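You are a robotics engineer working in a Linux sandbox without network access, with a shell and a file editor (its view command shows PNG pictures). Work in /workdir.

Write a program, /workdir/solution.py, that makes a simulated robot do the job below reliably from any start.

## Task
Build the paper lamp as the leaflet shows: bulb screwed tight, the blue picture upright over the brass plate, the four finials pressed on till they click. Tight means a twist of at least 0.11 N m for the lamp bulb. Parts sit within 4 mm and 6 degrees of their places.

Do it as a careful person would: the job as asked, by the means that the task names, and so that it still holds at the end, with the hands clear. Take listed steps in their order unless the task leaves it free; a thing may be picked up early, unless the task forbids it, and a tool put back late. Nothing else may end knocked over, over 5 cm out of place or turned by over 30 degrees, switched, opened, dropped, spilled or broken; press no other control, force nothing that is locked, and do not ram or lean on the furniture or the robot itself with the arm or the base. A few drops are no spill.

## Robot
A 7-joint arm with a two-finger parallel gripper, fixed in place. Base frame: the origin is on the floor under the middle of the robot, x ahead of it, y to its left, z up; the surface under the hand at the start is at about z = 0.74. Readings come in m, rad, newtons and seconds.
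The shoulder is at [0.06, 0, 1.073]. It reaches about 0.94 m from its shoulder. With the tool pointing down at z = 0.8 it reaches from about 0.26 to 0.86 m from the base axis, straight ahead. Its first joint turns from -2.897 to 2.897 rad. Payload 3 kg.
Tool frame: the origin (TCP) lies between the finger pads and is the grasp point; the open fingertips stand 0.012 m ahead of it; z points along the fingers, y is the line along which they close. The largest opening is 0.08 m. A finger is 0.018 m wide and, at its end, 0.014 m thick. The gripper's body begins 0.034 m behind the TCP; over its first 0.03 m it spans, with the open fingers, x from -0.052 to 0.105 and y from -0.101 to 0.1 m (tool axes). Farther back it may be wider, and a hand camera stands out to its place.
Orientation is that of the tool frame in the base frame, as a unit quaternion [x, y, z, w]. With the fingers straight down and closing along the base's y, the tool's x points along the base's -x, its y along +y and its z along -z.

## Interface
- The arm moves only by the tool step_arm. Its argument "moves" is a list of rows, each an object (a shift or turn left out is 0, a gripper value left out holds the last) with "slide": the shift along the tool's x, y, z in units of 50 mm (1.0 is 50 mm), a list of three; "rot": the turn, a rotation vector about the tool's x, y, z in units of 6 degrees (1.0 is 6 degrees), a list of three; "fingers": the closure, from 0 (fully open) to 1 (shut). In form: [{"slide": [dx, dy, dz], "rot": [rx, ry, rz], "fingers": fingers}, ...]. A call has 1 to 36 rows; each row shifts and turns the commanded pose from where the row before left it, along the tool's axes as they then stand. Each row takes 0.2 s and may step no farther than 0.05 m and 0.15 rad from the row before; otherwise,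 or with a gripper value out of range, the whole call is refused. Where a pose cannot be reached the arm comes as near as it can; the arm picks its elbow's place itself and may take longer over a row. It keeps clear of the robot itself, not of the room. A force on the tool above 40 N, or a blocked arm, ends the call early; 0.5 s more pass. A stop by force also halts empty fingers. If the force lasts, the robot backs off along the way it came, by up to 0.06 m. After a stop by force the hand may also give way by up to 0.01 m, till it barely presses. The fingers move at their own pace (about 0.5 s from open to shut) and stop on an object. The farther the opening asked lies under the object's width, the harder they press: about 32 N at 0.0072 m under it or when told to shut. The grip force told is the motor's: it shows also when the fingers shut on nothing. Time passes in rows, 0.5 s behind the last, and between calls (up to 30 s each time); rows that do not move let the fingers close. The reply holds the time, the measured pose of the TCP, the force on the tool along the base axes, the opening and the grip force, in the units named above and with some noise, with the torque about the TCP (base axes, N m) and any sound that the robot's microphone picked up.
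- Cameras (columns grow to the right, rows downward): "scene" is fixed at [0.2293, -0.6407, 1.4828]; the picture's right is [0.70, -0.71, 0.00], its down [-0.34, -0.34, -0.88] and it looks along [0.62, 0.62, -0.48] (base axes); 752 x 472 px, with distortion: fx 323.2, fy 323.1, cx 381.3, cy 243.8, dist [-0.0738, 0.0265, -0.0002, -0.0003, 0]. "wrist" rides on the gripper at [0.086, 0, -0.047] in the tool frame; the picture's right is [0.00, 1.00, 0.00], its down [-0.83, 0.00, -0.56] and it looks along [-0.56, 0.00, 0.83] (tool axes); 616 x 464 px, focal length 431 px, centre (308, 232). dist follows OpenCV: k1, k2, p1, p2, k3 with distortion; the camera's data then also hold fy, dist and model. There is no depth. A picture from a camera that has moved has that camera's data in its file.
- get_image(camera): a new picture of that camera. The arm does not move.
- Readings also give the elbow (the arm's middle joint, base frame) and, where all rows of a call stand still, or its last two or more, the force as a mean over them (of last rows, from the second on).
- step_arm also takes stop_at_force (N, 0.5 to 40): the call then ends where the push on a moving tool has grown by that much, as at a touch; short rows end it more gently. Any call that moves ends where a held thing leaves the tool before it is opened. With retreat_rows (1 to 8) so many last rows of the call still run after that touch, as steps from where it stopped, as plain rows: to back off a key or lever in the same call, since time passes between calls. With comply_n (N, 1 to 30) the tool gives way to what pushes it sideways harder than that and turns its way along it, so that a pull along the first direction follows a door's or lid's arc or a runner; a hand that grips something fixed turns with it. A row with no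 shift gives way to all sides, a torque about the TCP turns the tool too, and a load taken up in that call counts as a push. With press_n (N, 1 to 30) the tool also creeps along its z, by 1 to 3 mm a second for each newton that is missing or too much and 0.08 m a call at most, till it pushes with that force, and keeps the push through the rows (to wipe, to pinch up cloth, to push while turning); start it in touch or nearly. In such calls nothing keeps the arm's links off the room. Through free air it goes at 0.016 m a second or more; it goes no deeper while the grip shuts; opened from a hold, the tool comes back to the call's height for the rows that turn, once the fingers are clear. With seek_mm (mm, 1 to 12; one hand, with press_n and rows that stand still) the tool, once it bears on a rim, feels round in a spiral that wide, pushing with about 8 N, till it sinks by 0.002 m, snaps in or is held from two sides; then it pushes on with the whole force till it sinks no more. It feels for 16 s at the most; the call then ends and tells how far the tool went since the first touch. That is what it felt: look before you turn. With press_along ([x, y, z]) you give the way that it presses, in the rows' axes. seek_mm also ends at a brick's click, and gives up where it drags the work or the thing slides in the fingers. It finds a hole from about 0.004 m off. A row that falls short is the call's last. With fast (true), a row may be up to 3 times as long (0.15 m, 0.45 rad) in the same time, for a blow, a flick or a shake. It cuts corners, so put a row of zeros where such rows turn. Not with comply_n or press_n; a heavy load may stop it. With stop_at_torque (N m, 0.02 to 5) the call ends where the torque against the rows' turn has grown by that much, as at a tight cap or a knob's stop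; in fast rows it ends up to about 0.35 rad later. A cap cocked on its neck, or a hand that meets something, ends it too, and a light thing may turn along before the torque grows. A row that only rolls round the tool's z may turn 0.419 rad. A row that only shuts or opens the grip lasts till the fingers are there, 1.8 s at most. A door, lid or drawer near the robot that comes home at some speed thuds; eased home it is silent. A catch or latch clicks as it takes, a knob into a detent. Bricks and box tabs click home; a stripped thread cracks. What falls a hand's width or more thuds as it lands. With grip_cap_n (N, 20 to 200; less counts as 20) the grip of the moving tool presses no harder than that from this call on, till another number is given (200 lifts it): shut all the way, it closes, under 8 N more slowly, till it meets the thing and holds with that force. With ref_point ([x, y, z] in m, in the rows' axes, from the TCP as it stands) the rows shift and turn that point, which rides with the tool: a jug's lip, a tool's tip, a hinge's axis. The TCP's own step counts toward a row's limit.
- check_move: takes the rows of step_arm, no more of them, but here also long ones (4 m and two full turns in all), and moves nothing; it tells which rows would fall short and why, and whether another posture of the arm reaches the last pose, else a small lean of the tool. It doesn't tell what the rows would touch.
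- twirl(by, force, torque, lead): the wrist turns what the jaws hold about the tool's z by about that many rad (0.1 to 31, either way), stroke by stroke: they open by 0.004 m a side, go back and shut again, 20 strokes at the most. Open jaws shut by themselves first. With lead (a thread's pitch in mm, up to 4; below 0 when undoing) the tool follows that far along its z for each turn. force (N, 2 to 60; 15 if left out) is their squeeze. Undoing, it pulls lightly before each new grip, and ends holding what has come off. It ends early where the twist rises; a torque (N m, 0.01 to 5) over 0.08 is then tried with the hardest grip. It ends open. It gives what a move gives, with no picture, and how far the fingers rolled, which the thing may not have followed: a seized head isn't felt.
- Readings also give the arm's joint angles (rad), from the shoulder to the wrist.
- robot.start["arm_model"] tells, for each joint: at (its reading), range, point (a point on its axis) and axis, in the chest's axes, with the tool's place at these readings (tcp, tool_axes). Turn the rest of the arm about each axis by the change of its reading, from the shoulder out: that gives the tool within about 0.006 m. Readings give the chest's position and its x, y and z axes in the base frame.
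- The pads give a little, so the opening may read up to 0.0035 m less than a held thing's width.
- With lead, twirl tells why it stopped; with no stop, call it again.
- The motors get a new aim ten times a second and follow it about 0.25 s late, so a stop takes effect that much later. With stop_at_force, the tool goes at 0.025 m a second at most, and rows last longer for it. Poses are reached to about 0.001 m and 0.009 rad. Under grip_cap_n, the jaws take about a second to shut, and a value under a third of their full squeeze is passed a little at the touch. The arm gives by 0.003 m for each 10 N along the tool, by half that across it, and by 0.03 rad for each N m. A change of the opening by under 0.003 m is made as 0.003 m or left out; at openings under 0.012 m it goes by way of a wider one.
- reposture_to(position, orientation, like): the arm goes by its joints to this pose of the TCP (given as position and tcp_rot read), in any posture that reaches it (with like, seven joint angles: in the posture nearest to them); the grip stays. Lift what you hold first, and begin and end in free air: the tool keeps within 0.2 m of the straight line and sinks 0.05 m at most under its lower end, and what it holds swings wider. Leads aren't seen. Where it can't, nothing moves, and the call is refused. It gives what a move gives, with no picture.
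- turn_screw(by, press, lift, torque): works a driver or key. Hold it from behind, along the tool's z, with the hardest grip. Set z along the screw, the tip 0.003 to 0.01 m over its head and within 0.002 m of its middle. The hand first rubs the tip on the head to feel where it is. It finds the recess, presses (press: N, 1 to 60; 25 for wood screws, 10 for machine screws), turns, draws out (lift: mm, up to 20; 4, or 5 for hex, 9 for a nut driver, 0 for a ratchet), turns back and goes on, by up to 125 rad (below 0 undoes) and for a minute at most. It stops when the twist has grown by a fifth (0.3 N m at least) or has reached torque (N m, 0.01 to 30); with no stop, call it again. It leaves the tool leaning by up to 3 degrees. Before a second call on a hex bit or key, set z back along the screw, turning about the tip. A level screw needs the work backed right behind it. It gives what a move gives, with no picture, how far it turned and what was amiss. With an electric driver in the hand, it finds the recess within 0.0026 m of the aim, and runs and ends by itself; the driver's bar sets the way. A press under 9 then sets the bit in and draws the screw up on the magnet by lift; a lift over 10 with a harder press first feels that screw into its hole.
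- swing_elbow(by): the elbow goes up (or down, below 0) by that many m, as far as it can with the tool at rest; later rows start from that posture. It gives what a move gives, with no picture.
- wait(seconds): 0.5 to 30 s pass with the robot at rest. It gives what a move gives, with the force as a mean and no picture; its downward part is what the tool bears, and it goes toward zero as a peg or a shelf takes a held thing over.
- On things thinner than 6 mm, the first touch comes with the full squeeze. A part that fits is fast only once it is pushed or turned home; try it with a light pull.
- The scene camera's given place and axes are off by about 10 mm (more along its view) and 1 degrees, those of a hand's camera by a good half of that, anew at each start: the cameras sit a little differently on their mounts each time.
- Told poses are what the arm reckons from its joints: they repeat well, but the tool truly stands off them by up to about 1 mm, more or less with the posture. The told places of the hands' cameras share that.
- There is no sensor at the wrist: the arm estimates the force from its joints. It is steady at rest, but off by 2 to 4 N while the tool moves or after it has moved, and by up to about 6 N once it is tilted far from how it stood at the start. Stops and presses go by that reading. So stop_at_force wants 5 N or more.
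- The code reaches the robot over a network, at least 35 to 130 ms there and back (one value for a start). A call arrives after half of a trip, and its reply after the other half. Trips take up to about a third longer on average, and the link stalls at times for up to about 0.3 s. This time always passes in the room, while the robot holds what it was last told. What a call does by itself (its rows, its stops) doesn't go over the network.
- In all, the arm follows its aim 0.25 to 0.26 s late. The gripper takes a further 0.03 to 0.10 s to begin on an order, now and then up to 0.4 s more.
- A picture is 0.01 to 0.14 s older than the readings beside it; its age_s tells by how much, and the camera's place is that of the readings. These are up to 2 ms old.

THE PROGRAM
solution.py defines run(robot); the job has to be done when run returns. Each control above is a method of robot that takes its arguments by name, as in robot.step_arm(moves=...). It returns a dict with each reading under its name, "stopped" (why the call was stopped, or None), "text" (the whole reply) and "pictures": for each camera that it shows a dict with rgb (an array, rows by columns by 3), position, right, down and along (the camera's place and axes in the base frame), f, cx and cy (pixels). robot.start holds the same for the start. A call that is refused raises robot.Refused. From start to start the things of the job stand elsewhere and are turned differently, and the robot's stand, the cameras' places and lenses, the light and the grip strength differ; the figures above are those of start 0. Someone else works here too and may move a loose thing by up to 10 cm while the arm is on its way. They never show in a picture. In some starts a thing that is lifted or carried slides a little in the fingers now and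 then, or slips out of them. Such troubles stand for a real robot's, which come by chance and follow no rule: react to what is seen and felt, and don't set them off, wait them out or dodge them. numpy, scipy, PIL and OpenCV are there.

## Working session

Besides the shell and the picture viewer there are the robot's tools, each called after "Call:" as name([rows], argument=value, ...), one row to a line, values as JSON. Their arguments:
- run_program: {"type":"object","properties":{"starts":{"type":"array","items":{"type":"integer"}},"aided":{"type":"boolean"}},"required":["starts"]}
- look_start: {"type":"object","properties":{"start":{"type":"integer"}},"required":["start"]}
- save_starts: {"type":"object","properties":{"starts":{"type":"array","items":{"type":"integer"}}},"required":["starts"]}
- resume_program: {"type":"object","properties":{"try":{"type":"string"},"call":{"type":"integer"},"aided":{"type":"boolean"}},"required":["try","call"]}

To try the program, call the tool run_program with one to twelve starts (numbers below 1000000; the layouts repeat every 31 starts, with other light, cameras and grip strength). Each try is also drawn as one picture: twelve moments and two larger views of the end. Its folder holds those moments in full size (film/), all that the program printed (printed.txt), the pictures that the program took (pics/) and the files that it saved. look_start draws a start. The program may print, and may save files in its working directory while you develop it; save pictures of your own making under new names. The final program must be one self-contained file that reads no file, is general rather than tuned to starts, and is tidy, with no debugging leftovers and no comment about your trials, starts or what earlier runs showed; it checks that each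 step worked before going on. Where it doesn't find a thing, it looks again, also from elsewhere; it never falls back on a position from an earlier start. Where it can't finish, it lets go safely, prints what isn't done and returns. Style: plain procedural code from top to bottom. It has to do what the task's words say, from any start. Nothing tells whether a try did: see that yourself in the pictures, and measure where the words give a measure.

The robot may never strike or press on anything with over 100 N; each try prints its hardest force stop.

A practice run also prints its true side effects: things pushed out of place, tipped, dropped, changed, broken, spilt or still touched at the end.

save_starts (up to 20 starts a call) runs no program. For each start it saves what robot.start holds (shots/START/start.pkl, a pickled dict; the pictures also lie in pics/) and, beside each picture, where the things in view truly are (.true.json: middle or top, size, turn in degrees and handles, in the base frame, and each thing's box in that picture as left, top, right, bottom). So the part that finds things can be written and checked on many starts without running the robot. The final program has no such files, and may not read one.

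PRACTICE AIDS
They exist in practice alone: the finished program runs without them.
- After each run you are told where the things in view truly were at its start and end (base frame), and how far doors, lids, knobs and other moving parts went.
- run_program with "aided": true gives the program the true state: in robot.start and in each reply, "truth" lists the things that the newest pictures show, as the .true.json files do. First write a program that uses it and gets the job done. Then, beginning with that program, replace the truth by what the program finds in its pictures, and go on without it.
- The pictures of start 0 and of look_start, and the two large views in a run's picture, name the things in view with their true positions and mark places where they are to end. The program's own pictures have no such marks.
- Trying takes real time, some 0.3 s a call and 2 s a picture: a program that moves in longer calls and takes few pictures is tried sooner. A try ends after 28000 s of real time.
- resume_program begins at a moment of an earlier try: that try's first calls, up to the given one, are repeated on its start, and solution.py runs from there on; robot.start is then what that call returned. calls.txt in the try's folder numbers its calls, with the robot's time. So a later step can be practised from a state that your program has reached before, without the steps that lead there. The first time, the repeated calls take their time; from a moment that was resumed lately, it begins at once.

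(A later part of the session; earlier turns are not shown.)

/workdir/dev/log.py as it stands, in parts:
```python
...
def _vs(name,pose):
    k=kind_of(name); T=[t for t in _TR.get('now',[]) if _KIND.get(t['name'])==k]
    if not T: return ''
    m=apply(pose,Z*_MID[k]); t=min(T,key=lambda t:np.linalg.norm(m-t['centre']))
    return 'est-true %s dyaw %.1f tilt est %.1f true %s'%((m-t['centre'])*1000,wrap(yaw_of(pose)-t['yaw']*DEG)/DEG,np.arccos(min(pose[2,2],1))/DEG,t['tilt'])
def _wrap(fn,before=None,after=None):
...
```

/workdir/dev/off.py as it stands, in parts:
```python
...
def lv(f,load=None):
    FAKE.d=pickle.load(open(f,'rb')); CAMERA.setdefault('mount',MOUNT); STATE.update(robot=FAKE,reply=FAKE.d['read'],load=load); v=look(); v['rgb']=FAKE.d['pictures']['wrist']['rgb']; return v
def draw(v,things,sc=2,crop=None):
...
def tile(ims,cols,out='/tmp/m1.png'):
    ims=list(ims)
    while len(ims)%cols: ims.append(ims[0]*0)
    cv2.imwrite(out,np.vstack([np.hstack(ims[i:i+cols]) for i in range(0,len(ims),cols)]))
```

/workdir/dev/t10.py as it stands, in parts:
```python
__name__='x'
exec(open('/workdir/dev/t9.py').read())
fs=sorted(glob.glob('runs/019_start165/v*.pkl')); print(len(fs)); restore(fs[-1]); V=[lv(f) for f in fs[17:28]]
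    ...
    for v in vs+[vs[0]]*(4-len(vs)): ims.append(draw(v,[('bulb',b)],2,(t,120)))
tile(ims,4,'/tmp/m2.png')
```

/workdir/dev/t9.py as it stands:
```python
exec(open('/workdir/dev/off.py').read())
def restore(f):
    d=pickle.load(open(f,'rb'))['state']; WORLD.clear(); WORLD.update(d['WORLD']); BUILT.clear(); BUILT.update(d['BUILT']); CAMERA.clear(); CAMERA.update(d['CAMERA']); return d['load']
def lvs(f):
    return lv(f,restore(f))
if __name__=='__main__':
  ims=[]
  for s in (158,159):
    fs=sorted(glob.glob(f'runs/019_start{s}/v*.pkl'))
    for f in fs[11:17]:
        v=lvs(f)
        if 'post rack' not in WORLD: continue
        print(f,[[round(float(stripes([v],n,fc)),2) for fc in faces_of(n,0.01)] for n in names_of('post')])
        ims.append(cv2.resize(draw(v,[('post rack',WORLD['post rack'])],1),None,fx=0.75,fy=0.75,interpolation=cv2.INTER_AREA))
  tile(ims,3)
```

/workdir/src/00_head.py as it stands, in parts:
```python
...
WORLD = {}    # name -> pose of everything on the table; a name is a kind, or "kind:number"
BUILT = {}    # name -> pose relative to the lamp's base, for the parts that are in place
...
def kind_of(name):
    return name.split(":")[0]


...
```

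Call:
run_program(starts=[167,168,169,170,171,172,173,174,175,176,177,178], aided=true)

```text
start 167: the program ran to its end; ended at 741 s after 405 calls; force stops 0; side effects: an panel3 is still touched; picture: runs/020_start167/film.png
truly, at the start (base frame, m): paper lamp base middle [0.568, 0.064, 0.767], turned 24.0 degrees; lamp post middle [0.65, 0.415, 0.847], turned 0.0 degrees; lamp post middle [0.65, 0.365, 0.847], turned -90.0 degrees; lamp post middle [0.65, 0.315, 0.847], turned 90.0 degrees; lamp post middle [0.65, 0.265, 0.847], turned 180.0 degrees; white lattice panel middle [0.663, -0.22, 0.825], turned -90.0 degrees; white lattice panel middle [0.613, -0.22, 0.825], turned -90.0 degrees; white lattice panel middle [0.567, -0.22, 0.825], turned -90.0 degrees; blue picture panel middle [0.513, -0.22, 0.825], turned -90.0 degrees; lamp top frame middle [0.538, 0.384, 0.769], turned -94.0 degrees; lamp bulb middle [0.672, -0.079, 0.755], turned 121.0 degrees; brass finial middle [0.427, 0.102, 0.749], turned 68.0 degrees; brass finial middle [0.608, -0.089, 0.749], turned -10.0 degrees; brass finial middle [0.423, 0.039, 0.749], turned -122.0 degrees; brass finial middle [0.418, -0.222, 0.749], turned -130.0 degrees
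truly, at the end (base frame, m): paper lamp base middle [0.569, 0.064, 0.767], turned 20.0 degrees; lamp post middle [0.487, 0.098, 0.858], turned -70.0 degrees; lamp post middle [0.69, 0.187, 0.767], turned 21.0 degrees; lamp post middle [0.533, -0.013, 0.857], turned 20.0 degrees; lamp post middle [0.679, -0.078, 0.764], turned -68.0 degrees; white lattice panel middle [0.699, 0.075, 0.767], turned -175.0 degrees; white lattice panel middle [0.58, 0.133, 0.867], turned -155.0 degrees; white lattice panel middle [0.408, 0.064, 1.07], turned -180.0 degrees; blue picture panel middle [0.513, -0.22, 0.825], turned -90.0 degrees; lamp top frame middle [0.538, 0.384, 0.769], turned -94.0 degrees; lamp bulb middle [0.569, 0.064, 0.807], turned 108.0 degrees; brass finial middle [0.552, 0.25, 0.749], turned -47.0 degrees; brass finial middle [0.608, -0.089, 0.749], turned -10.0 degrees; brass finial middle [0.481, 0.218, 0.749], turned -152.0 degrees; brass finial middle [0.418, -0.222, 0.749], turned -130.0 degrees
539 Trouble: the base is not where it was.
608 Trouble: the base is not where it was.
671 Trouble: the base is not where it was.
734 Trouble: the base is not where it was.
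734 Not done.

start 168: the program ran to its end; ended at 879 s after 464 calls; force stops 1, the hardest at 59 N; side effects: an cap4 is still touched; picture: runs/020_start168/film.png
truly, at the start (base frame, m): paper lamp base middle [0.728, 0.012, 0.767], turned 81.0 degrees; lamp post middle [0.75, 0.365, 0.847], turned 0.0 degrees; lamp post middle [0.75, 0.315, 0.847], turned -90.0 degrees; lamp post middle [0.75, 0.265, 0.847], turned 90.0 degrees; lamp post middle [0.75, 0.215, 0.847], turned 180.0 degrees; white lattice panel middle [0.763, -0.27, 0.825], turned -90.0 degrees; white lattice panel middle [0.713, -0.27, 0.825], turned -90.0 degrees; white lattice panel middle [0.667, -0.27, 0.825], turned -90.0 degrees; blue picture panel middle [0.613, -0.27, 0.825], turned -90.0 degrees; lamp top frame middle [0.596, 0.26, 0.769], turned -152.0 degrees; lamp bulb middle [0.568, -0.335, 0.755], turned -2.0 degrees; brass finial middle [0.783, 0.161, 0.749], turned -81.0 degrees; brass finial middle [0.526, 0.067, 0.749], turned -121.0 degrees; brass finial middle [0.58, -0.154, 0.749], turned 74.0 degrees; brass finial middle [0.491, 0.125, 0.749], turned -162.0 degrees
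truly, at the end (base frame, m): paper lamp base middle [0.728, 0.011, 0.767], turned 80.0 degrees; lamp post middle [0.658, -0.037, 0.858], turned -10.0 degrees; lamp post middle [0.685, 0.075, 0.874], turned -98.0 degrees; lamp post middle [0.777, -0.059, 0.857], turned 80.0 degrees; lamp post middle [0.798, 0.059, 0.857], turned 170.0 degrees; white lattice panel middle [0.76, 0.241, 0.766], turned -26.0 degrees; white lattice panel middle [0.596, 0.068, 0.762], turned -106.0 degrees; white lattice panel middle [0.718, -0.049, 0.853], turned -10.0 degrees; blue picture panel middle [0.787, 0.001, 0.853], turned 79.0 degrees; lamp top frame middle [0.731, 0.017, 0.986], turned -98.0 degrees; lamp bulb middle [0.728, 0.011, 0.807], turned -134.0 degrees; brass finial middle [0.679, 0.083, 0.977], turned 104.0 degrees; brass finial middle [0.58, -0.154, 0.749], turned 74.0 degrees; brass finial middle [0.558, 0.011, 1.135], turned -151.0 degrees
609 Trouble: the base is not where it was.
700 Trouble: the fingers did not get hold of the finial.
792 Trouble: the base is not where it was.
873 Trouble: the base is not where it was.
873 Not done.

start 169: the program ran to its end; ended at 736 s after 373 calls; force stops 0; side effects: none; picture: runs/020_start169/film.png
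truly, at the start (base frame, m): paper lamp base middle [0.658, 0.252, 0.767], turned -98.0 degrees; lamp post middle [0.7, 0.565, 0.847], turned 0.0 degrees; lamp post middle [0.7, 0.515, 0.847], turned -90.0 degrees; lamp post middle [0.7, 0.465, 0.847], turned 90.0 degrees; lamp post middle [0.7, 0.415, 0.847], turned 180.0 degrees; white lattice panel middle [0.713, -0.07, 0.825], turned -90.0 degrees; white lattice panel middle [0.663, -0.07, 0.825], turned -90.0 degrees; white lattice panel middle [0.617, -0.07, 0.825], turned -90.0 degrees; blue picture panel middle [0.563, -0.07, 0.825], turned -90.0 degrees; lamp top frame middle [0.511, 0.582, 0.769], turned -170.0 degrees; lamp bulb middle [0.456, 0.234, 0.755], turned 156.0 degrees; brass finial middle [0.582, 0.393, 0.749], turned 136.0 degrees; brass finial middle [0.653, 0.597, 0.749], turned 19.0 degrees; brass finial middle [0.646, 0.408, 0.749], turned 101.0 degrees; brass finial middle [0.706, 0.123, 0.749], turned -112.0 degrees
truly, at the end (base frame, m): paper lamp base middle [0.657, 0.253, 0.767], turned -98.0 degrees; lamp post middle [0.589, 0.202, 0.857], turned -8.0 degrees; lamp post middle [0.606, 0.321, 0.857], turned -98.0 degrees; lamp post middle [0.708, 0.185, 0.857], turned 78.0 degrees; lamp post middle [0.725, 0.304, 0.857], turned 172.0 degrees; white lattice panel middle [0.717, 0.245, 0.853], turned 83.0 degrees; white lattice panel middle [0.665, 0.313, 0.853], turned 172.0 degrees; white lattice panel middle [0.691, -0.064, 0.77], turned -89.0 degrees; blue picture panel middle [0.563, -0.07, 0.825], turned -90.0 degrees; lamp top frame middle [0.511, 0.582, 0.769], turned -170.0 degrees; lamp bulb middle [0.657, 0.253, 0.807], turned 127.0 degrees; brass finial middle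 [0.582, 0.393, 0.749], turned 136.0 degrees; brass finial middle [0.653, 0.597, 0.749], turned 19.0 degrees; brass finial middle [0.589, 0.472, 0.749], turned 11.0 degrees; brass finial middle [0.706, 0.123, 0.749], turned -112.0 degrees
511 Trouble: the panel does not go into its seat.
645 Trouble: the panel does not go into its seat.
694 Trouble: the fingers did not get hold of the panel.
731 Trouble: the fingers did not get hold of the panel.
731 Not done.

start 170: the program ran to its end; ended at 551 s after 267 calls; force stops 0; side effects: none; picture: runs/020_start170/film.png
truly, at the start (base frame, m): paper lamp base middle [0.65, 0.153, 0.767], turned 4.0 degrees; lamp post middle [0.7, 0.465, 0.847], turned -90.0 degrees; lamp post middle [0.7, 0.415, 0.847], turned 90.0 degrees; lamp post middle [0.7, 0.365, 0.847], turned 180.0 degrees; white lattice panel middle [0.713, -0.12, 0.825], turned -90.0 degrees; white lattice panel middle [0.663, -0.12, 0.825], turned -90.0 degrees; white lattice panel middle [0.617, -0.12, 0.825], turned -90.0 degrees; blue picture panel middle [0.563, -0.12, 0.825], turned -90.0 degrees; lamp top frame middle [0.565, 0.459, 0.769], turned -77.0 degrees; lamp bulb middle [0.777, -0.027, 0.755], turned -107.0 degrees; brass finial middle [0.576, -0.029, 0.749], turned -157.0 degrees; brass finial middle [0.774, 0.333, 0.749], turned 172.0 degrees; brass finial middle [0.505, 0.163, 0.749], turned -30.0 degrees; brass finial middle [0.498, 0.095, 0.749], turned -119.0 degrees
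truly, at the end (base frame, m): paper lamp base middle [0.65, 0.153, 0.767], turned 4.0 degrees; lamp post middle [0.7, 0.523, 0.848], turned 0.0 degrees; lamp post middle [0.7, 0.49, 0.852], turned -90.0 degrees; lamp post middle [0.713, 0.097, 0.857], turned 94.0 degrees; lamp post middle [0.706, 0.217, 0.857], turned -176.0 degrees; white lattice panel middle [0.713, -0.12, 0.825], turned -90.0 degrees; white lattice panel middle [0.663, -0.12, 0.825], turned -90.0 degrees; white lattice panel middle [0.617, -0.12, 0.825], turned -90.0 degrees; blue picture panel middle [0.563, -0.12, 0.825], turned -90.0 degrees; lamp top frame middle [0.565, 0.459, 0.769], turned -77.0 degrees; lamp bulb middle [0.65, 0.153, 0.807], turned -69.0 degrees; brass finial middle [0.576, -0.029, 0.749], turned -157.0 degrees; brass finial middle [0.774, 0.333, 0.749], turned 172.0 degrees; brass finial middle [0.505, 0.163, 0.749], turned -30.0 degrees; brass finial middle [0.498, 0.095, 0.749], turned -119.0 degrees
420 Trouble: the post does not go into its seat.
472 Trouble: the fingers did not get hold of the post.
509 Trouble: the fingers did not get hold of the post.
547 Trouble: the fingers did not get hold of the post.
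547 Not done.

start 171: the program ran to its end; ended at 800 s after 446 calls; force stops 0; side effects: none; picture: runs/020_start171/film.png
truly, at the start (base frame, m): paper lamp base middle [0.559, 0.125, 0.767], turned -2.0 degrees; lamp post middle [0.7, 0.465, 0.847], turned 0.0 degrees; lamp post middle [0.7, 0.415, 0.847], turned -90.0 degrees; lamp post middle [0.7, 0.365, 0.847], turned 90.0 degrees; lamp post middle [0.7, 0.315, 0.847], turned 180.0 degrees; white lattice panel middle [0.713, -0.17, 0.825], turned -90.0 degrees; white lattice panel middle [0.663, -0.17, 0.825], turned -90.0 degrees; white lattice panel middle [0.617, -0.17, 0.825], turned -90.0 degrees; blue picture panel middle [0.563, -0.17, 0.825], turned -90.0 degrees; lamp top frame middle [0.55, 0.42, 0.769], turned -152.0 degrees; lamp bulb middle [0.424, 0.015, 0.755], turned 46.0 degrees; brass finial middle [0.698, 0.235, 0.749], turned -164.0 degrees; brass finial middle [0.67, -0.037, 0.749], turned -99.0 degrees; brass finial middle [0.438, 0.164, 0.749], turned -54.0 degrees; brass finial middle [0.687, 0.163, 0.749], turned 150.0 degrees
truly, at the end (base frame, m): paper lamp base middle [0.559, 0.125, 0.767], turned -2.0 degrees; lamp post middle [0.498, 0.068, 0.858], turned -2.0 degrees; lamp post middle [0.501, 0.187, 0.857], turned -93.0 degrees; lamp post middle [0.617, 0.062, 0.857], turned 88.0 degrees; lamp post middle [0.621, 0.183, 0.858], turned 178.0 degrees; white lattice panel middle [0.618, 0.124, 0.853], turned 88.0 degrees; white lattice panel middle [0.56, 0.186, 0.853], turned 178.0 degrees; white lattice panel middle [0.499, 0.128, 0.853], turned -92.0 degrees; blue picture panel middle [0.558, 0.065, 0.853], turned -3.0 degrees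; lamp top frame middle [0.56, 0.125, 0.963], turned 178.0 degrees; brass finial middle [0.621, 0.183, 0.963], turned 67.0 degrees; brass finial middle [0.67, -0.037, 0.749], turned -99.0 degrees; brass finial middle [0.552, -0.042, 0.749], turned 157.0 degrees; brass finial middle [0.687, 0.163, 0.749], turned 150.0 degrees
564 Trouble: the fingers did not get hold of the finial.
670 Trouble: the fingers did not get hold of the finial.
711 Trouble: the fingers did not get hold of the finial.
752 Trouble: the fingers did not get hold of the finial.
794 Trouble: the fingers did not get hold of the finial.
794 Not done.

start 172: the program crashed; ended at 164 s after 96 calls; force stops 0; side effects: none; picture: runs/020_start172/film.png
truly, at the start (base frame, m): paper lamp base middle [0.77, 0.195, 0.767], turned 102.0 degrees; lamp post middle [0.75, 0.515, 0.847], turned 0.0 degrees; lamp post middle [0.75, 0.465, 0.847], turned -90.0 degrees; lamp post middle [0.75, 0.415, 0.847], turned 90.0 degrees; lamp post middle [0.75, 0.365, 0.847], turned 180.0 degrees; white lattice panel middle [0.763, -0.12, 0.825], turned -90.0 degrees; white lattice panel middle [0.713, -0.12, 0.825], turned -90.0 degrees; white lattice panel middle [0.667, -0.12, 0.825], turned -90.0 degrees; blue picture panel middle [0.613, -0.12, 0.825], turned -90.0 degrees; lamp top frame middle [0.613, 0.454, 0.769], turned 62.0 degrees; lamp bulb middle [0.891, -0.158, 0.755], turned -16.0 degrees; brass finial middle [0.478, 0.401, 0.749], turned -48.0 degrees; brass finial middle [0.759, 0.02, 0.749], turned 152.0 degrees; brass finial middle [0.731, -0.029, 0.749], turned 47.0 degrees; brass finial middle [0.644, 0.046, 0.749], turned -4.0 degrees
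truly, at the end (base frame, m): paper lamp base middle [0.721, 0.171, 0.767], turned 102.0 degrees; lamp post middle [0.75, 0.515, 0.847], turned 0.0 degrees; lamp post middle [0.75, 0.465, 0.847], turned -90.0 degrees; lamp post middle [0.75, 0.415, 0.847], turned 90.0 degrees; lamp post middle [0.75, 0.365, 0.847], turned 180.0 degrees; white lattice panel middle [0.763, -0.12, 0.825], turned -90.0 degrees; white lattice panel middle [0.713, -0.12, 0.825], turned -90.0 degrees; white lattice panel middle [0.667, -0.12, 0.825], turned -90.0 degrees; blue picture panel middle [0.613, -0.12, 0.825], turned -90.0 degrees; lamp top frame middle [0.613, 0.454, 0.769], turned 62.0 degrees; lamp bulb middle [0.891, -0.158, 0.755], turned -16.0 degrees; brass finial middle [0.478, 0.401, 0.749], turned -48.0 degrees; brass finial middle [0.759, 0.02, 0.749], turned 152.0 degrees; brass finial middle [0.731, -0.029, 0.749], turned 47.0 degrees; brass finial middle [0.551, 0.071, 0.749], turned -70.0 degrees
138 Trouble: the base slipped out of the fingers.
Traceback (most recent call last):
  File "solution.py", line 1346, in run
    t=time.time(); _run(_Robot(robot)); L('real',time.time()-t)
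                   ~~~~^^^^^^^^^^^^^^^
  File "solution.py", line 1281, in run
    build()
    ~~~~~^^
  File "solution.py", line 1255, in build
    persist(make_room)
    ~~~~~~~^^^^^^^^^^^
  File "solution.py", line 1246, in persist
    recover(attempt)
    ~~~~~~~^^^^^^^^^
  File "solution.py", line 1238, in recover
    look_again(attempt)
    ~~~~~~~~~~^^^^^^^^^
  File "solution.py", line 841, in look_again
    base = WORLD.get("base", before["base"])
                             ~~~~~~^^^^^^^^
KeyError: 'base'

start 173: the program ran to its end; ended at 511 s after 294 calls; force stops 0; side effects: none; picture: runs/020_start173/film.png
truly, at the start (base frame, m): paper lamp base middle [0.532, 0.285, 0.767], turned 166.0 degrees; lamp post middle [0.7, 0.515, 0.847], turned 0.0 degrees; lamp post middle [0.7, 0.465, 0.847], turned -90.0 degrees; lamp post middle [0.7, 0.415, 0.847], turned 90.0 degrees; lamp post middle [0.7, 0.365, 0.847], turned 180.0 degrees; white lattice panel middle [0.713, -0.12, 0.825], turned -90.0 degrees; white lattice panel middle [0.663, -0.12, 0.825], turned -90.0 degrees; white lattice panel middle [0.617, -0.12, 0.825], turned -90.0 degrees; blue picture panel middle [0.563, -0.12, 0.825], turned -90.0 degrees; lamp top frame middle [0.498, 0.554, 0.769], turned 143.0 degrees; lamp bulb middle [0.62, 0.141, 0.755], turned 157.0 degrees; brass finial middle [0.505, -0.058, 0.749], turned 168.0 degrees; brass finial middle [0.65, 0.449, 0.749], turned 157.0 degrees; brass finial middle [0.533, 0.106, 0.749], turned 45.0 degrees; brass finial middle [0.702, 0.303, 0.749], turned -10.0 degrees
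truly, at the end (base frame, m): paper lamp base middle [0.532, 0.285, 0.767], turned 165.0 degrees; lamp post middle [0.489, 0.358, 0.857], turned -105.0 degrees; lamp post middle [0.7, 0.465, 0.847], turned -90.0 degrees; lamp post middle [0.574, 0.211, 0.857], turned 75.0 degrees; lamp post middle [0.606, 0.327, 0.857], turned 165.0 degrees; white lattice panel middle [0.713, -0.12, 0.825], turned -90.0 degrees; white lattice panel middle [0.663, -0.12, 0.825], turned -90.0 degrees; white lattice panel middle [0.617, -0.12, 0.825], turned -90.0 degrees; blue picture panel middle [0.563, -0.12, 0.825], turned -90.0 degrees; lamp top frame middle [0.498, 0.554, 0.769], turned 143.0 degrees; lamp bulb middle [0.532, 0.285, 0.807], turned 88.0 degrees; brass finial middle [0.505, -0.058, 0.749], turned 168.0 degrees; brass finial middle [0.444, 0.449, 0.749], turned -87.0 degrees; brass finial middle [0.533, 0.106, 0.749], turned 45.0 degrees; brass finial middle [0.703, 0.092, 0.749], turned -95.0 degrees
164 Trouble: the bulb slipped out of the fingers.
373 Trouble: the post slipped out of the fingers.
427 Trouble: a part is not to be seen.
454 Trouble: a part is not to be seen.
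478 Trouble: a part is not to be seen.
502 Trouble: a part is not to be seen.
502 Not done.

start 174: the program ran to its end; ended at 891 s after 500 calls; force stops 0; side effects: an cap1 is still touched; picture: runs/020_start174/film.png
truly, at the start (base frame, m): paper lamp base middle [0.755, 0.107, 0.767], turned -90.0 degrees; lamp post middle [0.7, 0.465, 0.847], turned 0.0 degrees; lamp post middle [0.7, 0.415, 0.847], turned -90.0 degrees; lamp post middle [0.7, 0.365, 0.847], turned 90.0 degrees; lamp post middle [0.7, 0.315, 0.847], turned 180.0 degrees; white lattice panel middle [0.713, -0.17, 0.825], turned -90.0 degrees; white lattice panel middle [0.663, -0.17, 0.825], turned -90.0 degrees; white lattice panel middle [0.617, -0.17, 0.825], turned -90.0 degrees; blue picture panel middle [0.563, -0.17, 0.825], turned -90.0 degrees; lamp top frame middle [0.539, 0.514, 0.769], turned 95.0 degrees; lamp bulb middle [0.584, 0.05, 0.755], turned -103.0 degrees; brass finial middle [0.549, 0.273, 0.749], turned 122.0 degrees; brass finial middle [0.564, -0.037, 0.749], turned 166.0 degrees; brass finial middle [0.432, 0.166, 0.749], turned 144.0 degrees; brass finial middle [0.604, 0.142, 0.749], turned -140.0 degrees
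truly, at the end (base frame, m): paper lamp base middle [0.725, 0.088, 0.767], turned -83.0 degrees; lamp post middle [0.659, 0.141, 0.858], turned -83.0 degrees; lamp post middle [0.672, 0.021, 0.858], turned 6.0 degrees; lamp post middle [0.792, 0.035, 0.857], turned 97.0 degrees; lamp post middle [0.778, 0.154, 0.858], turned -173.0 degrees; white lattice panel middle [0.785, 0.094, 0.853], turned 97.0 degrees; white lattice panel middle [0.72, 0.147, 0.853], turned -174.0 degrees; white lattice panel middle [0.733, 0.029, 0.853], turned 7.0 degrees; blue picture panel middle [0.666, 0.082, 0.853], turned -83.0 degrees; lamp top frame middle [0.725, 0.087, 0.963], turned 97.0 degrees; brass finial middle [0.56, 0.088, 1.14], turned -138.0 degrees; brass finial middle [0.564, -0.037, 0.749], turned 166.0 degrees; brass finial middle [0.432, 0.166, 0.749], turned 144.0 degrees; brass finial middle [0.778, 0.154, 0.962], turned -25.0 degrees
571 Trouble: the finial has moved.
694 Trouble: the base is not where it was.
756 Trouble: the base is not where it was.
822 Trouble: the base is not where it was.
884 Trouble: the base is not where it was.
884 Not done.

start 175: the program ran to its end; ended at 711 s after 358 calls; force stops 0; side effects: none; picture: runs/020_start175/film.png
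truly, at the start (base frame, m): paper lamp base middle [0.714, 0.198, 0.767], turned -92.0 degrees; lamp post middle [0.75, 0.465, 0.847], turned 0.0 degrees; lamp post middle [0.75, 0.415, 0.847], turned -90.0 degrees; lamp post middle [0.75, 0.365, 0.847], turned 90.0 degrees; lamp post middle [0.75, 0.315, 0.847], turned 180.0 degrees; white lattice panel middle [0.763, -0.17, 0.825], turned -90.0 degrees; white lattice panel middle [0.713, -0.17, 0.825], turned -90.0 degrees; white lattice panel middle [0.667, -0.17, 0.825], turned -90.0 degrees; blue picture panel middle [0.613, -0.17, 0.825], turned -90.0 degrees; lamp top frame middle [0.629, 0.498, 0.769], turned 174.0 degrees; lamp bulb middle [0.485, -0.019, 0.755], turned -24.0 degrees; brass finial middle [0.537, 0.224, 0.749], turned 173.0 degrees; brass finial middle [0.595, 0.219, 0.749], turned -51.0 degrees; brass finial middle [0.663, -0.004, 0.749], turned -79.0 degrees; brass finial middle [0.509, 0.288, 0.749], turned -76.0 degrees
truly, at the end (base frame, m): paper lamp base middle [0.704, 0.169, 0.767], turned -85.0 degrees; lamp post middle [0.65, 0.104, 0.857], turned 7.0 degrees; lamp post middle [0.639, 0.223, 0.857], turned -85.0 degrees; lamp post middle [0.77, 0.115, 0.857], turned 95.0 degrees; lamp post middle [0.759, 0.235, 0.857], turned -175.0 degrees; white lattice panel middle [0.764, 0.176, 0.853], turned 95.0 degrees; white lattice panel middle [0.698, 0.229, 0.853], turned -174.0 degrees; white lattice panel middle [0.633, -0.173, 0.842], turned -90.0 degrees; blue picture panel middle [0.611, -0.17, 0.825], turned -90.0 degrees; lamp top frame middle [0.629, 0.498, 0.769], turned 174.0 degrees; lamp bulb middle [0.704, 0.169, 0.807], turned 123.0 degrees; brass finial middle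 [0.537, 0.224, 0.749], turned 173.0 degrees; brass finial middle [0.593, 0.309, 0.749], turned -141.0 degrees; brass finial middle [0.663, -0.004, 0.749], turned -79.0 degrees; brass finial middle [0.509, 0.288, 0.749], turned -76.0 degrees
556 Trouble: the panel does not go into its seat.
627 Trouble: the fingers did not get hold of the panel.
666 Trouble: the fingers did not get hold of the panel.
706 Trouble: the fingers did not get hold of the panel.
706 Not done.

start 176: the program ran to its end; ended at 267 s after 166 calls; force stops 0; side effects: none; picture: runs/020_start176/film.png
truly, at the start (base frame, m): paper lamp base middle [0.83, -0.027, 0.767], turned -102.0 degrees; lamp post middle [0.8, 0.415, 0.847], turned 0.0 degrees; lamp post middle [0.8, 0.365, 0.847], turned -90.0 degrees; lamp post middle [0.8, 0.315, 0.847], turned 90.0 degrees; lamp post middle [0.8, 0.265, 0.847], turned 180.0 degrees; white lattice panel middle [0.813, -0.22, 0.825], turned -90.0 degrees; white lattice panel middle [0.763, -0.22, 0.825], turned -90.0 degrees; white lattice panel middle [0.717, -0.22, 0.825], turned -90.0 degrees; blue picture panel middle [0.663, -0.22, 0.825], turned -90.0 degrees; lamp top frame middle [0.629, 0.412, 0.769], turned 158.0 degrees; lamp bulb middle [0.926, -0.18, 0.755], turned -22.0 degrees; brass finial middle [0.851, 0.12, 0.749], turned 57.0 degrees; brass finial middle [0.761, 0.157, 0.749], turned -9.0 degrees; brass finial middle [0.567, 0.241, 0.749], turned -114.0 degrees; brass finial middle [0.598, -0.187, 0.749], turned -174.0 degrees
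truly, at the end (base frame, m): paper lamp base middle [0.729, -0.007, 0.767], turned -102.0 degrees; lamp post middle [0.8, 0.415, 0.847], turned 0.0 degrees; lamp post middle [0.8, 0.365, 0.847], turned -90.0 degrees; lamp post middle [0.8, 0.315, 0.847], turned 90.0 degrees; lamp post middle [0.8, 0.265, 0.847], turned 180.0 degrees; white lattice panel middle [0.813, -0.22, 0.825], turned -90.0 degrees; white lattice panel middle [0.763, -0.22, 0.825], turned -90.0 degrees; white lattice panel middle [0.717, -0.22, 0.825], turned -90.0 degrees; blue picture panel middle [0.663, -0.22, 0.825], turned -90.0 degrees; lamp top frame middle [0.629, 0.412, 0.769], turned 158.0 degrees; lamp bulb middle [0.926, -0.18, 0.755], turned -22.0 degrees; brass finial middle [0.644, 0.177, 0.749], turned -127.0 degrees; brass finial middle [0.707, 0.228, 0.749], turned 106.0 degrees; brass finial middle [0.567, 0.241, 0.749], turned -114.0 degrees; brass finial middle [0.598, -0.187, 0.749], turned -174.0 degrees
168 Trouble: the hand cannot get at the bulb.
205 Trouble: the hand cannot get at the bulb.
234 Trouble: the hand cannot get at the bulb.
258 Trouble: the hand cannot get at the bulb.
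258 Not done.

start 177: the program ran to its end; ended at 694 s after 391 calls; force stops 0; side effects: none; picture: runs/020_start177/film.png
truly, at the start (base frame, m): paper lamp base middle [0.763, 0.05, 0.767], turned -153.0 degrees; lamp post middle [0.8, 0.415, 0.847], turned 0.0 degrees; lamp post middle [0.8, 0.365, 0.847], turned -90.0 degrees; lamp post middle [0.8, 0.315, 0.847], turned 90.0 degrees; lamp post middle [0.8, 0.265, 0.847], turned 180.0 degrees; white lattice panel middle [0.813, -0.22, 0.825], turned -90.0 degrees; white lattice panel middle [0.763, -0.22, 0.825], turned -90.0 degrees; white lattice panel middle [0.717, -0.22, 0.825], turned -90.0 degrees; blue picture panel middle [0.663, -0.22, 0.825], turned -90.0 degrees; lamp top frame middle [0.661, 0.422, 0.769], turned 1.0 degrees; lamp bulb middle [0.608, -0.009, 0.755], turned -37.0 degrees; brass finial middle [0.623, 0.133, 0.749], turned -89.0 degrees; brass finial middle [0.639, 0.307, 0.749], turned 74.0 degrees; brass finial middle [0.585, 0.183, 0.749], turned 59.0 degrees; brass finial middle [0.715, 0.243, 0.749], turned -132.0 degrees
truly, at the end (base frame, m): paper lamp base middle [0.724, 0.049, 0.767], turned -153.0 degrees; lamp post middle [0.644, 0.075, 0.858], turned -63.0 degrees; lamp post middle [0.75, 0.13, 0.857], turned -153.0 degrees; lamp post middle [0.698, -0.032, 0.857], turned 27.0 degrees; lamp post middle [0.805, 0.023, 0.858], turned 117.0 degrees; white lattice panel middle [0.671, 0.021, 0.853], turned -63.0 degrees; white lattice panel middle [0.778, 0.077, 0.853], turned 117.0 degrees; white lattice panel middle [0.751, -0.005, 0.853], turned 27.0 degrees; blue picture panel middle [0.697, 0.102, 0.853], turned -153.0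 degrees; lamp top frame middle [0.724, 0.048, 0.963], turned 27.0 degrees; brass finial middle [0.644, 0.075, 0.962], turned 172.0 degrees; brass finial middle [0.805, 0.023, 0.962], turned -88.0 degrees; brass finial middle [0.698, -0.032, 0.962], turned -88.0 degrees; brass finial middle [0.75, 0.13, 0.962], turned 119.0 degrees
566 Trouble: the finial has moved.
688 The lamp is built.

start 178: the program ran to its end; ended at 799 s after 429 calls; force stops 0; side effects: an cap2 is still touched; picture: runs/020_start178/film.png
truly, at the start (base frame, m): paper lamp base middle [0.733, 0.07, 0.767], turned -179.0 degrees; lamp post middle [0.8, 0.415, 0.847], turned 0.0 degrees; lamp post middle [0.8, 0.365, 0.847], turned -90.0 degrees; lamp post middle [0.8, 0.315, 0.847], turned 90.0 degrees; lamp post middle [0.8, 0.265, 0.847], turned 180.0 degrees; white lattice panel middle [0.813, -0.22, 0.825], turned -90.0 degrees; white lattice panel middle [0.763, -0.22, 0.825], turned -90.0 degrees; white lattice panel middle [0.717, -0.22, 0.825], turned -90.0 degrees; blue picture panel middle [0.663, -0.22, 0.825], turned -90.0 degrees; lamp top frame middle [0.608, 0.477, 0.769], turned 107.0 degrees; lamp bulb middle [0.62, -0.043, 0.755], turned 135.0 degrees; brass finial middle [0.761, 0.337, 0.749], turned 84.0 degrees; brass finial middle [0.673, 0.251, 0.749], turned 109.0 degrees; brass finial middle [0.708, 0.306, 0.749], turned -169.0 degrees; brass finial middle [0.538, 0.106, 0.749], turned -18.0 degrees
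truly, at the end (base frame, m): paper lamp base middle [0.725, 0.07, 0.767], turned -172.0 degrees; lamp post middle [0.658, 0.121, 0.857], turned -82.0 degrees; lamp post middle [0.777, 0.137, 0.857], turned -172.0 degrees; lamp post middle [0.674, 0.002, 0.857], turned 6.0 degrees; lamp post middle [0.794, 0.019, 0.858], turned 98.0 degrees; white lattice panel middle [0.667, 0.063, 0.853], turned -82.0 degrees; white lattice panel middle [0.735, 0.01, 0.853], turned 8.0 degrees; white lattice panel middle [0.785, 0.077, 0.853], turned 97.0 degrees; blue picture panel middle [0.718, 0.13, 0.853], turned -172.0 degrees; lamp top frame middle [0.727, 0.07, 0.963], turned 8.0 degrees; brass finial middle [0.761, 0.337, 0.749], turned 84.0 degrees; brass finial middle [0.566, 0.07, 1.136], turned 154.0 degrees; brass finial middle [0.708, 0.306, 0.749], turned -169.0 degrees; brass finial middle [0.538, 0.106, 0.749], turned -18.0 degrees
597 Trouble: the base is not where it was.
662 Trouble: the base is not where it was.
727 Trouble: the base is not where it was.
793 Trouble: the base is not where it was.
793 Not done.
```

```bash
cd /workdir; for d in runs/020_start*; do s=${d##*start}; [ -f $d/stock.pk ] && cp $d/stock.pk dev/stock/$((s%31)).pk; done; ls dev/stock | tr '\n' ' '; cat > dev/lg.sh <<'E'
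# lg.sh RUNDIR FROM TO [all]: compact log
f=$(ls -d /workdir/runs/*_start$1 | tail -1)/log.txt
awk -v a=$2 -v b=$3 '$1>=a && $1<=b' $f | if [ -n "$4" ]; then cat; else grep -v "picture$" | grep -v "step  \[\|repo  \["; fi | sed "s/stopped in row \([0-9]*\): the force on the tool changed.*/STOP\1/; s/'stop_at_force'/saf/; s/est-true/e-t/; s/tilt est/tilt/; s/  */ /g" | cut -c1-170
E
echo; for s in 167 170; do echo == $s; grep -h "TAKE\|^ *[0-9.]* load\|lower\|PRINT" runs/020_start$s/log.txt | sed "s/est-true/e-t/; s/tilt est/tilt/; s/  */ /g" | awk '$1>230 && $1<430' | cut -c1-150; done
```

```text
1.pk 11.pk 12.pk 13.pk 14.pk 15.pk 16.pk 17.pk 18.pk 19.pk 2.pk 20.pk 21.pk 22.pk 23.pk 5.pk 7.pk 8.pk 9.pk 
== 167
 275.1 TAKE post:3 at [651.14 265.43 763.32] lean 0 w 0.036000000000000004
 289.1 load post:3 [(0.38, 265), (0.35, 239)] change [ 0. -0. 0.] [0. 0. 0.] e-t [ 2.38 0.64 -0.81] dyaw -0.1 tilt 0.4 true 1
 295.3 load post:3 [(0.35, 234), (0.34, 228)] change [ 0. -0. 0.] [0. 0. 0.] e-t [ 1. -1.61 0.12] dyaw 0.3 tilt 0.1 true 1
 308.9 lower rest 0.1
 311.6 TAKE post:1 at [651.01 365.43 763.32] lean 0 w 0.036000000000000004
 325.0 load post:1 [(0.63, 296), (0.69, 314)] change [-0.04 0.07 0. ] [-0.02 -0. 0. ] e-t [ 1.5 0.38 -0.32] dyaw 0.2 tilt 0.2 true 1
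 333.0 load post:1 [(0.47, 317), (0.52, 342)] change [ 0. -0. -0.] [0. 0. 0.] e-t [ 0.32 -0.68 -0.71] dyaw 0.2 tilt 0.1 true 1
 337.9 lower rest -0.0
 340.6 TAKE post:2 at [651.07 315.43 763.32] lean 0 w 0.036000000000000004
 352.4 load post:2 [(0.84, 592), (0.85, 592)] change [ 0.08 -0.04 0.03] [-0.06 0.01 -0. ] e-t [ 1.82 0.96 -0.81] dyaw -0.1 tilt 0.0 true 0
 360.5 load post:2 [(0.83, 418), (0.79, 397)] change [-0.03 -0.18 -0.03] [-0.02 -0.01 -0. ] e-t [ 1.04 -0.26 -0.22] dyaw -0.0 tilt 0.3 true 0
 365.6 lower rest -0.2
 368.0 TAKE post:0 at [650.95 415.43 763.32] lean 0 w 0.036000000000000004
 379.3 load post:0 [(0.86, 586), (0.87, 595)] change [ 0.05 -0.45 0.02] [ 0.1 0.02 -0.01] e-t [ 0.98 -0.47 -0.77] dyaw 0.1 tilt 0.1 true 1
 386.2 load post:0 [(0.86, 419), (0.86, 414)] change [-0.04 0.15 0. ] [-0.02 -0.01 0. ] e-t [-0.05 0.17 -0.84] dyaw 0.2 tilt 0.2 true 0
 391.2 lower rest 0.3
 393.6 TAKE panel:3 at [ 665.36 -219.08 745.95] lean 0 w 0.030000000000000002
 405.2 load panel:3 [(0.94, 326), (1.0, 334)] change [-0.01 0.01 -0.03] [-0.02 -0. -0.01] e-t [-0.85 2.73 0.04] dyaw 0.2 tilt 0.1 true 0
 414.8 load panel:3 [(0.75, 520), (0.92, 621)] change [-0.47 0.22 -0.95] [-0.09 -0.53 -0. ] e-t [1.15 0.03 1.56] dyaw -0.2 tilt 0.5 true 0
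== 170
 233.8 load post:3 [(0.7, 411), (0.47, 301)] change [-0.07 -0. -0. ] [ 0.05 -0.01 0. ] e-t [-1.5 2.36 -0.25] dyaw 0.0 tilt 0.1 true 2
 254.2 lower rest 15.5
 259.7 load post:3 [(0.74, 433), (0.54, 333)] change [0.13 0.34 0. ] [-0.01 0.01 0. ] e-t [-2.12 3.98 -0.79] dyaw -0.2 tilt 0.4 true 3
 280.1 lower rest 16.1
 285.8 load post:3 [(0.58, 333), (0.86, 382)] change [-1.17 0.29 0.4 ] [-0.04 2.13 0.01] e-t [-1.58 0.45 -0.56] dyaw -0.1 tilt 2.3 true 2
 292.8 lower rest -0.1
 295.1 TAKE post:2 at [699.24 414.65 763.49] lean 0 w 0.036000000000000004
 307.6 load post:2 [(0.73, 507), (0.71, 523)] change [-0.24 -0.39 -0.03] [ 0.05 -0.03 -0. ] e-t [-1.62 -0.13 -0.25] dyaw -0.2 tilt 0.1 true 0
 316.6 load post:2 [(0.46, 152), (0.43, 140)] change [ 0. -0. -0.] [0. 0. 0.] e-t [-1.08 0.51 -0.24] dyaw -0.2 tilt 0.1 true 0
 321.5 lower rest -0.2
 323.7 TAKE post:1 at [699.2 464.65 763.49] lean 15 w 0.036000000000000004
 334.5 load post:1 [(0.35, 340), (0.72, 687)] change [-0.15 -0.23 4.46] [ 0.06 -1.53 -0.02] e-t [-1.57 2.59 -4.13] dyaw 0.1 tilt 1.5 true 0
 341.2 load post:1 [(0.74, 516), (0.82, 592)] change [0.11 0.1 0.09] [-0.02 0.01 0.01] e-t [-1.68 2.13 -4.66] dyaw -0.2 tilt 0.2 true 2
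 363.3 lower rest 8.9
 368.9 load post:1 [(0.44, 313), (0.75, 505)] change [-1.15 0.54 -2.47] [-0.1 2.81 0.04] e-t [-1.77 0.87 -4.4 ] dyaw -0.3 tilt 2.8 true 3
 391.1 lower rest 10.0
 396.7 load post:1 [(0.52, 381), (0.76, 497)] change [-1.18 0.05 -1.81] [-0.03 0.21 0.01] e-t [-1.38 2.08 -3.56] dyaw -0.2 tilt 0.1 true 0
 418.9 lower rest 9.7
 420.1 PRINT Trouble: the post does not go into its seat.
```

```bash
cd /workdir; bash dev/lg.sh 170 205 293 all | grep -v "picture$"; grep -h "calibr\|search post\|follow post" runs/020_start170/log.txt
```

```text
 213.0 #77 step [648.6 152.7 822.8] F [-1. 2. -0.] g 59.8 
 213.8 #78 step [648.2 152.5 892.5] F [-1. 1. -0.] g 59.8 
 214.9 TAKE post:3 at [699.29 364.65 763.49] lean 0 w 0.036000000000000004
 214.9 #79 step [648.3 152.6 892.4] F [-1. 1. -0.] g 35.7 
 218.2 #80 repo [699.6 365.2 988.8] F [1. 1. 0.] g 35.7 
 220.1 #81 step [699.8 364.2 953.8] F [-1. 2. -0.] g 35.7 
 221.0 #82 step {saf: 10} [699.5 364.5 917.9] F [0. 1. 0.] g 35.7 
 223.2 #83 step [699.2 364.5 918.2] F [-1. 1. 1.] g 19.8 
 224.1 #84 step [699.6 364.7 957.8] F [-1. 1. -1.] g 19.8 
 227.0 load post:3 [(0.46, 319), (0.62, 415)] change [-0.39 -0.45 0.22] [ 0.08 -1.51 -0. ] e-t [-1.03 2.05 -0.43] dyaw -0.1 tilt 1.4 true 1
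 227.0 #87 step [ 699. 364.8 1040. ] F [-1. 1. -0.] g 19.8 
 228.6 #88 repo [ 704.1 217.4 1039.6] F [-1. -0. -2.] g 19.8 
 230.7 #89 step [704.1 216.5 964.3] F [-2. 1. -0.] g 19.8 
 233.8 load post:3 [(0.7, 411), (0.47, 301)] change [-0.07 -0. -0. ] [ 0.05 -0.01 0. ] e-t [-1.5 2.36 -0.25] dyaw 0.0 tilt 0.1 true 2
 233.8 follow base True (0.83, 654) e-t [-1.89 -0.66 0.58] dyaw -0.2 tilt 0.0 true 0
 233.8 #92 step [703.2 215.4 952.4] F [-2. 1. -1.] g 19.8 
 235.0 #93 step {saf: 6} [703.4 215.4 944.5] F [-0. 1. 0.] g 19.8 ['STOP8
 237.1 #94 step {'press_n': 8, 'seek_mm': 5} [705.3 220.2 944. ] F [-3. 2. 8.] g 19.8 ['the tool went since the first touch: [0.0017, 0.0047, -0.0001]']
 254.2 lower rest 15.5
 254.2 #95 step [706. 219.7 960.5] F [-1. 1. -1.] g 19.8 
 255.4 #96 step [ 704.9 219.5 1039. ] F [-1. 2. -1.] g 19.8 
 256.5 #97 repo [ 704.2 215.7 1040.2] F [-1. 2. -1.] g 19.8 
 257.3 #98 step [703.4 215.7 964.9] F [-1. 1. -0.] g 19.8 
 259.7 load post:3 [(0.74, 433), (0.54, 333)] change [0.13 0.34 0. ] [-0.01 0.01 0. ] e-t [-2.12 3.98 -0.79] dyaw -0.2 tilt 0.4 true 3
 259.7 follow base True (0.77, 595) e-t [-2.12 -0.79 0.49] dyaw -0.2 tilt 0.0 true 0
 259.7 #101 step [703.6 216. 953. ] F [-1. 0. -1.] g 19.8 
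 260.8 #102 step {saf: 6} [704.5 215.4 944.5] F [-1. 0. 0.] g 19.8 ['STOP8
 262.9 #103 step {'press_n': 8, 'seek_mm': 5} [709.3 212.8 944.5] F [-2. 2. 9.] g 19.8 ['the tool went since the first touch: [0.0048, -0.0028, 0.0001]']
 280.1 lower rest 16.1
 280.1 #104 step [708.7 212. 960.4] F [-1. 2. -1.] g 19.8 
 281.1 #105 step [ 708.6 212.2 1039.9] F [-1. 2. -1.] g 19.8 
 282.6 #106 repo [ 703.7 215.5 1039.8] F [-1. 1. 1.] g 19.8 
 283.4 #107 step [704.4 215.3 965.3] F [-1. 1. -1.] g 19.8 
 285.8 load post:3 [(0.58, 333), (0.86, 382)] change [-1.17 0.29 0.4 ] [-0.04 2.13 0.01] e-t [-1.58 0.45 -0.56] dyaw -0.1 tilt 2.3 true 2
 285.8 follow base True (0.81, 612) e-t [-1.93 -0.8 0.38] dyaw -0.1 tilt 0.0 true 0
 285.8 #110 step [704.3 214.4 953.1] F [-1. 1. 0.] g 19.8 
 286.9 #111 step {saf: 6} [704.4 214.7 944.3] F [-2. 0. 0.] g 19.8 ['STOP8
 289.0 #112 step {'press_n': 8, 'seek_mm': 5} [706.6 216.3 928.6] F [-1. 0. 0.] g 19.8 ['the tool went since the first touch: [0.0018, 0.0013, -0.0158]', 'stopped in row 
 292.8 lower rest -0.1
 292.8 #113 step [706.6 216.3 928.6] F [-1. 1. -0.] g 35.7 
  53.6 search post rack True [(0.85, 4877)] [699.26 440.1  764.84]
  76.2 follow post rack True (0.88, 1812) 
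  81.3 follow post rack True (0.89, 2061) 
  81.3 follow post rack True (0.87, 3825) 
```

```bash
cd /workdir; cat > dev/sh.py <<'E'
# sh.py START n1 n2 ...: overlay of the believed world on logged pictures
__name__='x'
exec(open('/workdir/dev/t9.py').read())
d=sorted(glob.glob(f'/workdir/runs/*_start{sys.argv[1]}'))[-1]; ims=[]
for n in sys.argv[2:]:
    raw=n.endswith('r'); v=lvs(d+'/v%03d.pkl'%int(n.rstrip('r')))
    things=[('base',WORLD['base'])] if 'base' in WORLD else []
    things+=[(k,p) for k,p in WORLD.items() if kind_of(k) in('finial','bulb','frame') and k not in BUILT]
    if v['load']: things.append((v['load'][0],v['tool']@v['load'][1]))
    im=draw(v,[] if raw else things,1); cv2.putText(im,n,(5,20),0,0.7,(0,255,255),2); ims.append(im)
tile(ims,2,'/tmp/m2.png')
E
grep "picture" runs/020_start170/log.txt | awk '$1>215 && $1<345' | tr '\n' ' '
```

```text
 227.0   #86 picture  233.8   #91 picture  259.7   #100 picture  285.8   #109 picture  307.6   #122 picture  316.6   #127 picture  334.5   #139 picture  341.2   #144 picture 
```

```bash
cd /workdir; python3 dev/sh.py 170 86 91 100 139
```

```text
Traceback (most recent call last):
  File "/workdir/dev/sh.py", line 6, in <module>
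    raw=n.endswith('r'); v=lvs(d+'/v%03d.pkl'%int(n.rstrip('r')))
                           ~~~^^^^^^^^^^^^^^^^^^^^^^^^^^^^^^^^^^^
  File "<string>", line 5, in lvs
  File "<string>", line 11, in lv
  File "/workdir/src/30_see.py", line 14, in look
    call("wait", seconds=0.7)
    ~~~~^^^^^^^^^^^^^^^^^^^^^
  File "/workdir/src/20_move.py", line 9, in call
    if STATE["load"] and opening() < 0.5 * STATE["width"]:
                                           ~~~~~^^^^^^^^^
KeyError: 'width'
```

View /tmp/m2.png

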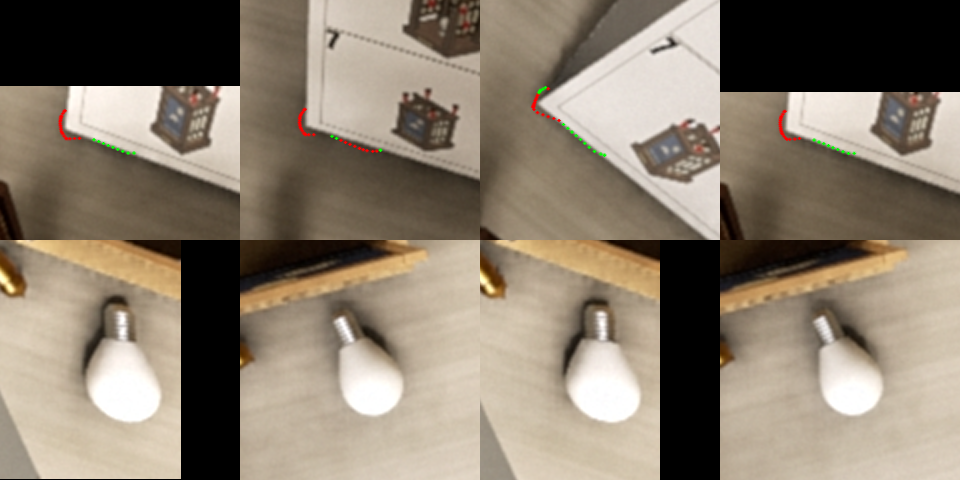

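```bash
cd /workdir; sed -i "s/STATE.update(robot=FAKE,reply=FAKE.d\['read'\],load=load)/STATE.update(robot=FAKE,reply=FAKE.d['read'],load=load,width=0)/" dev/off.py; rm /tmp/m2.png; python3 dev/sh.py 170 86 91 100 139
```

```text
(no output)
```

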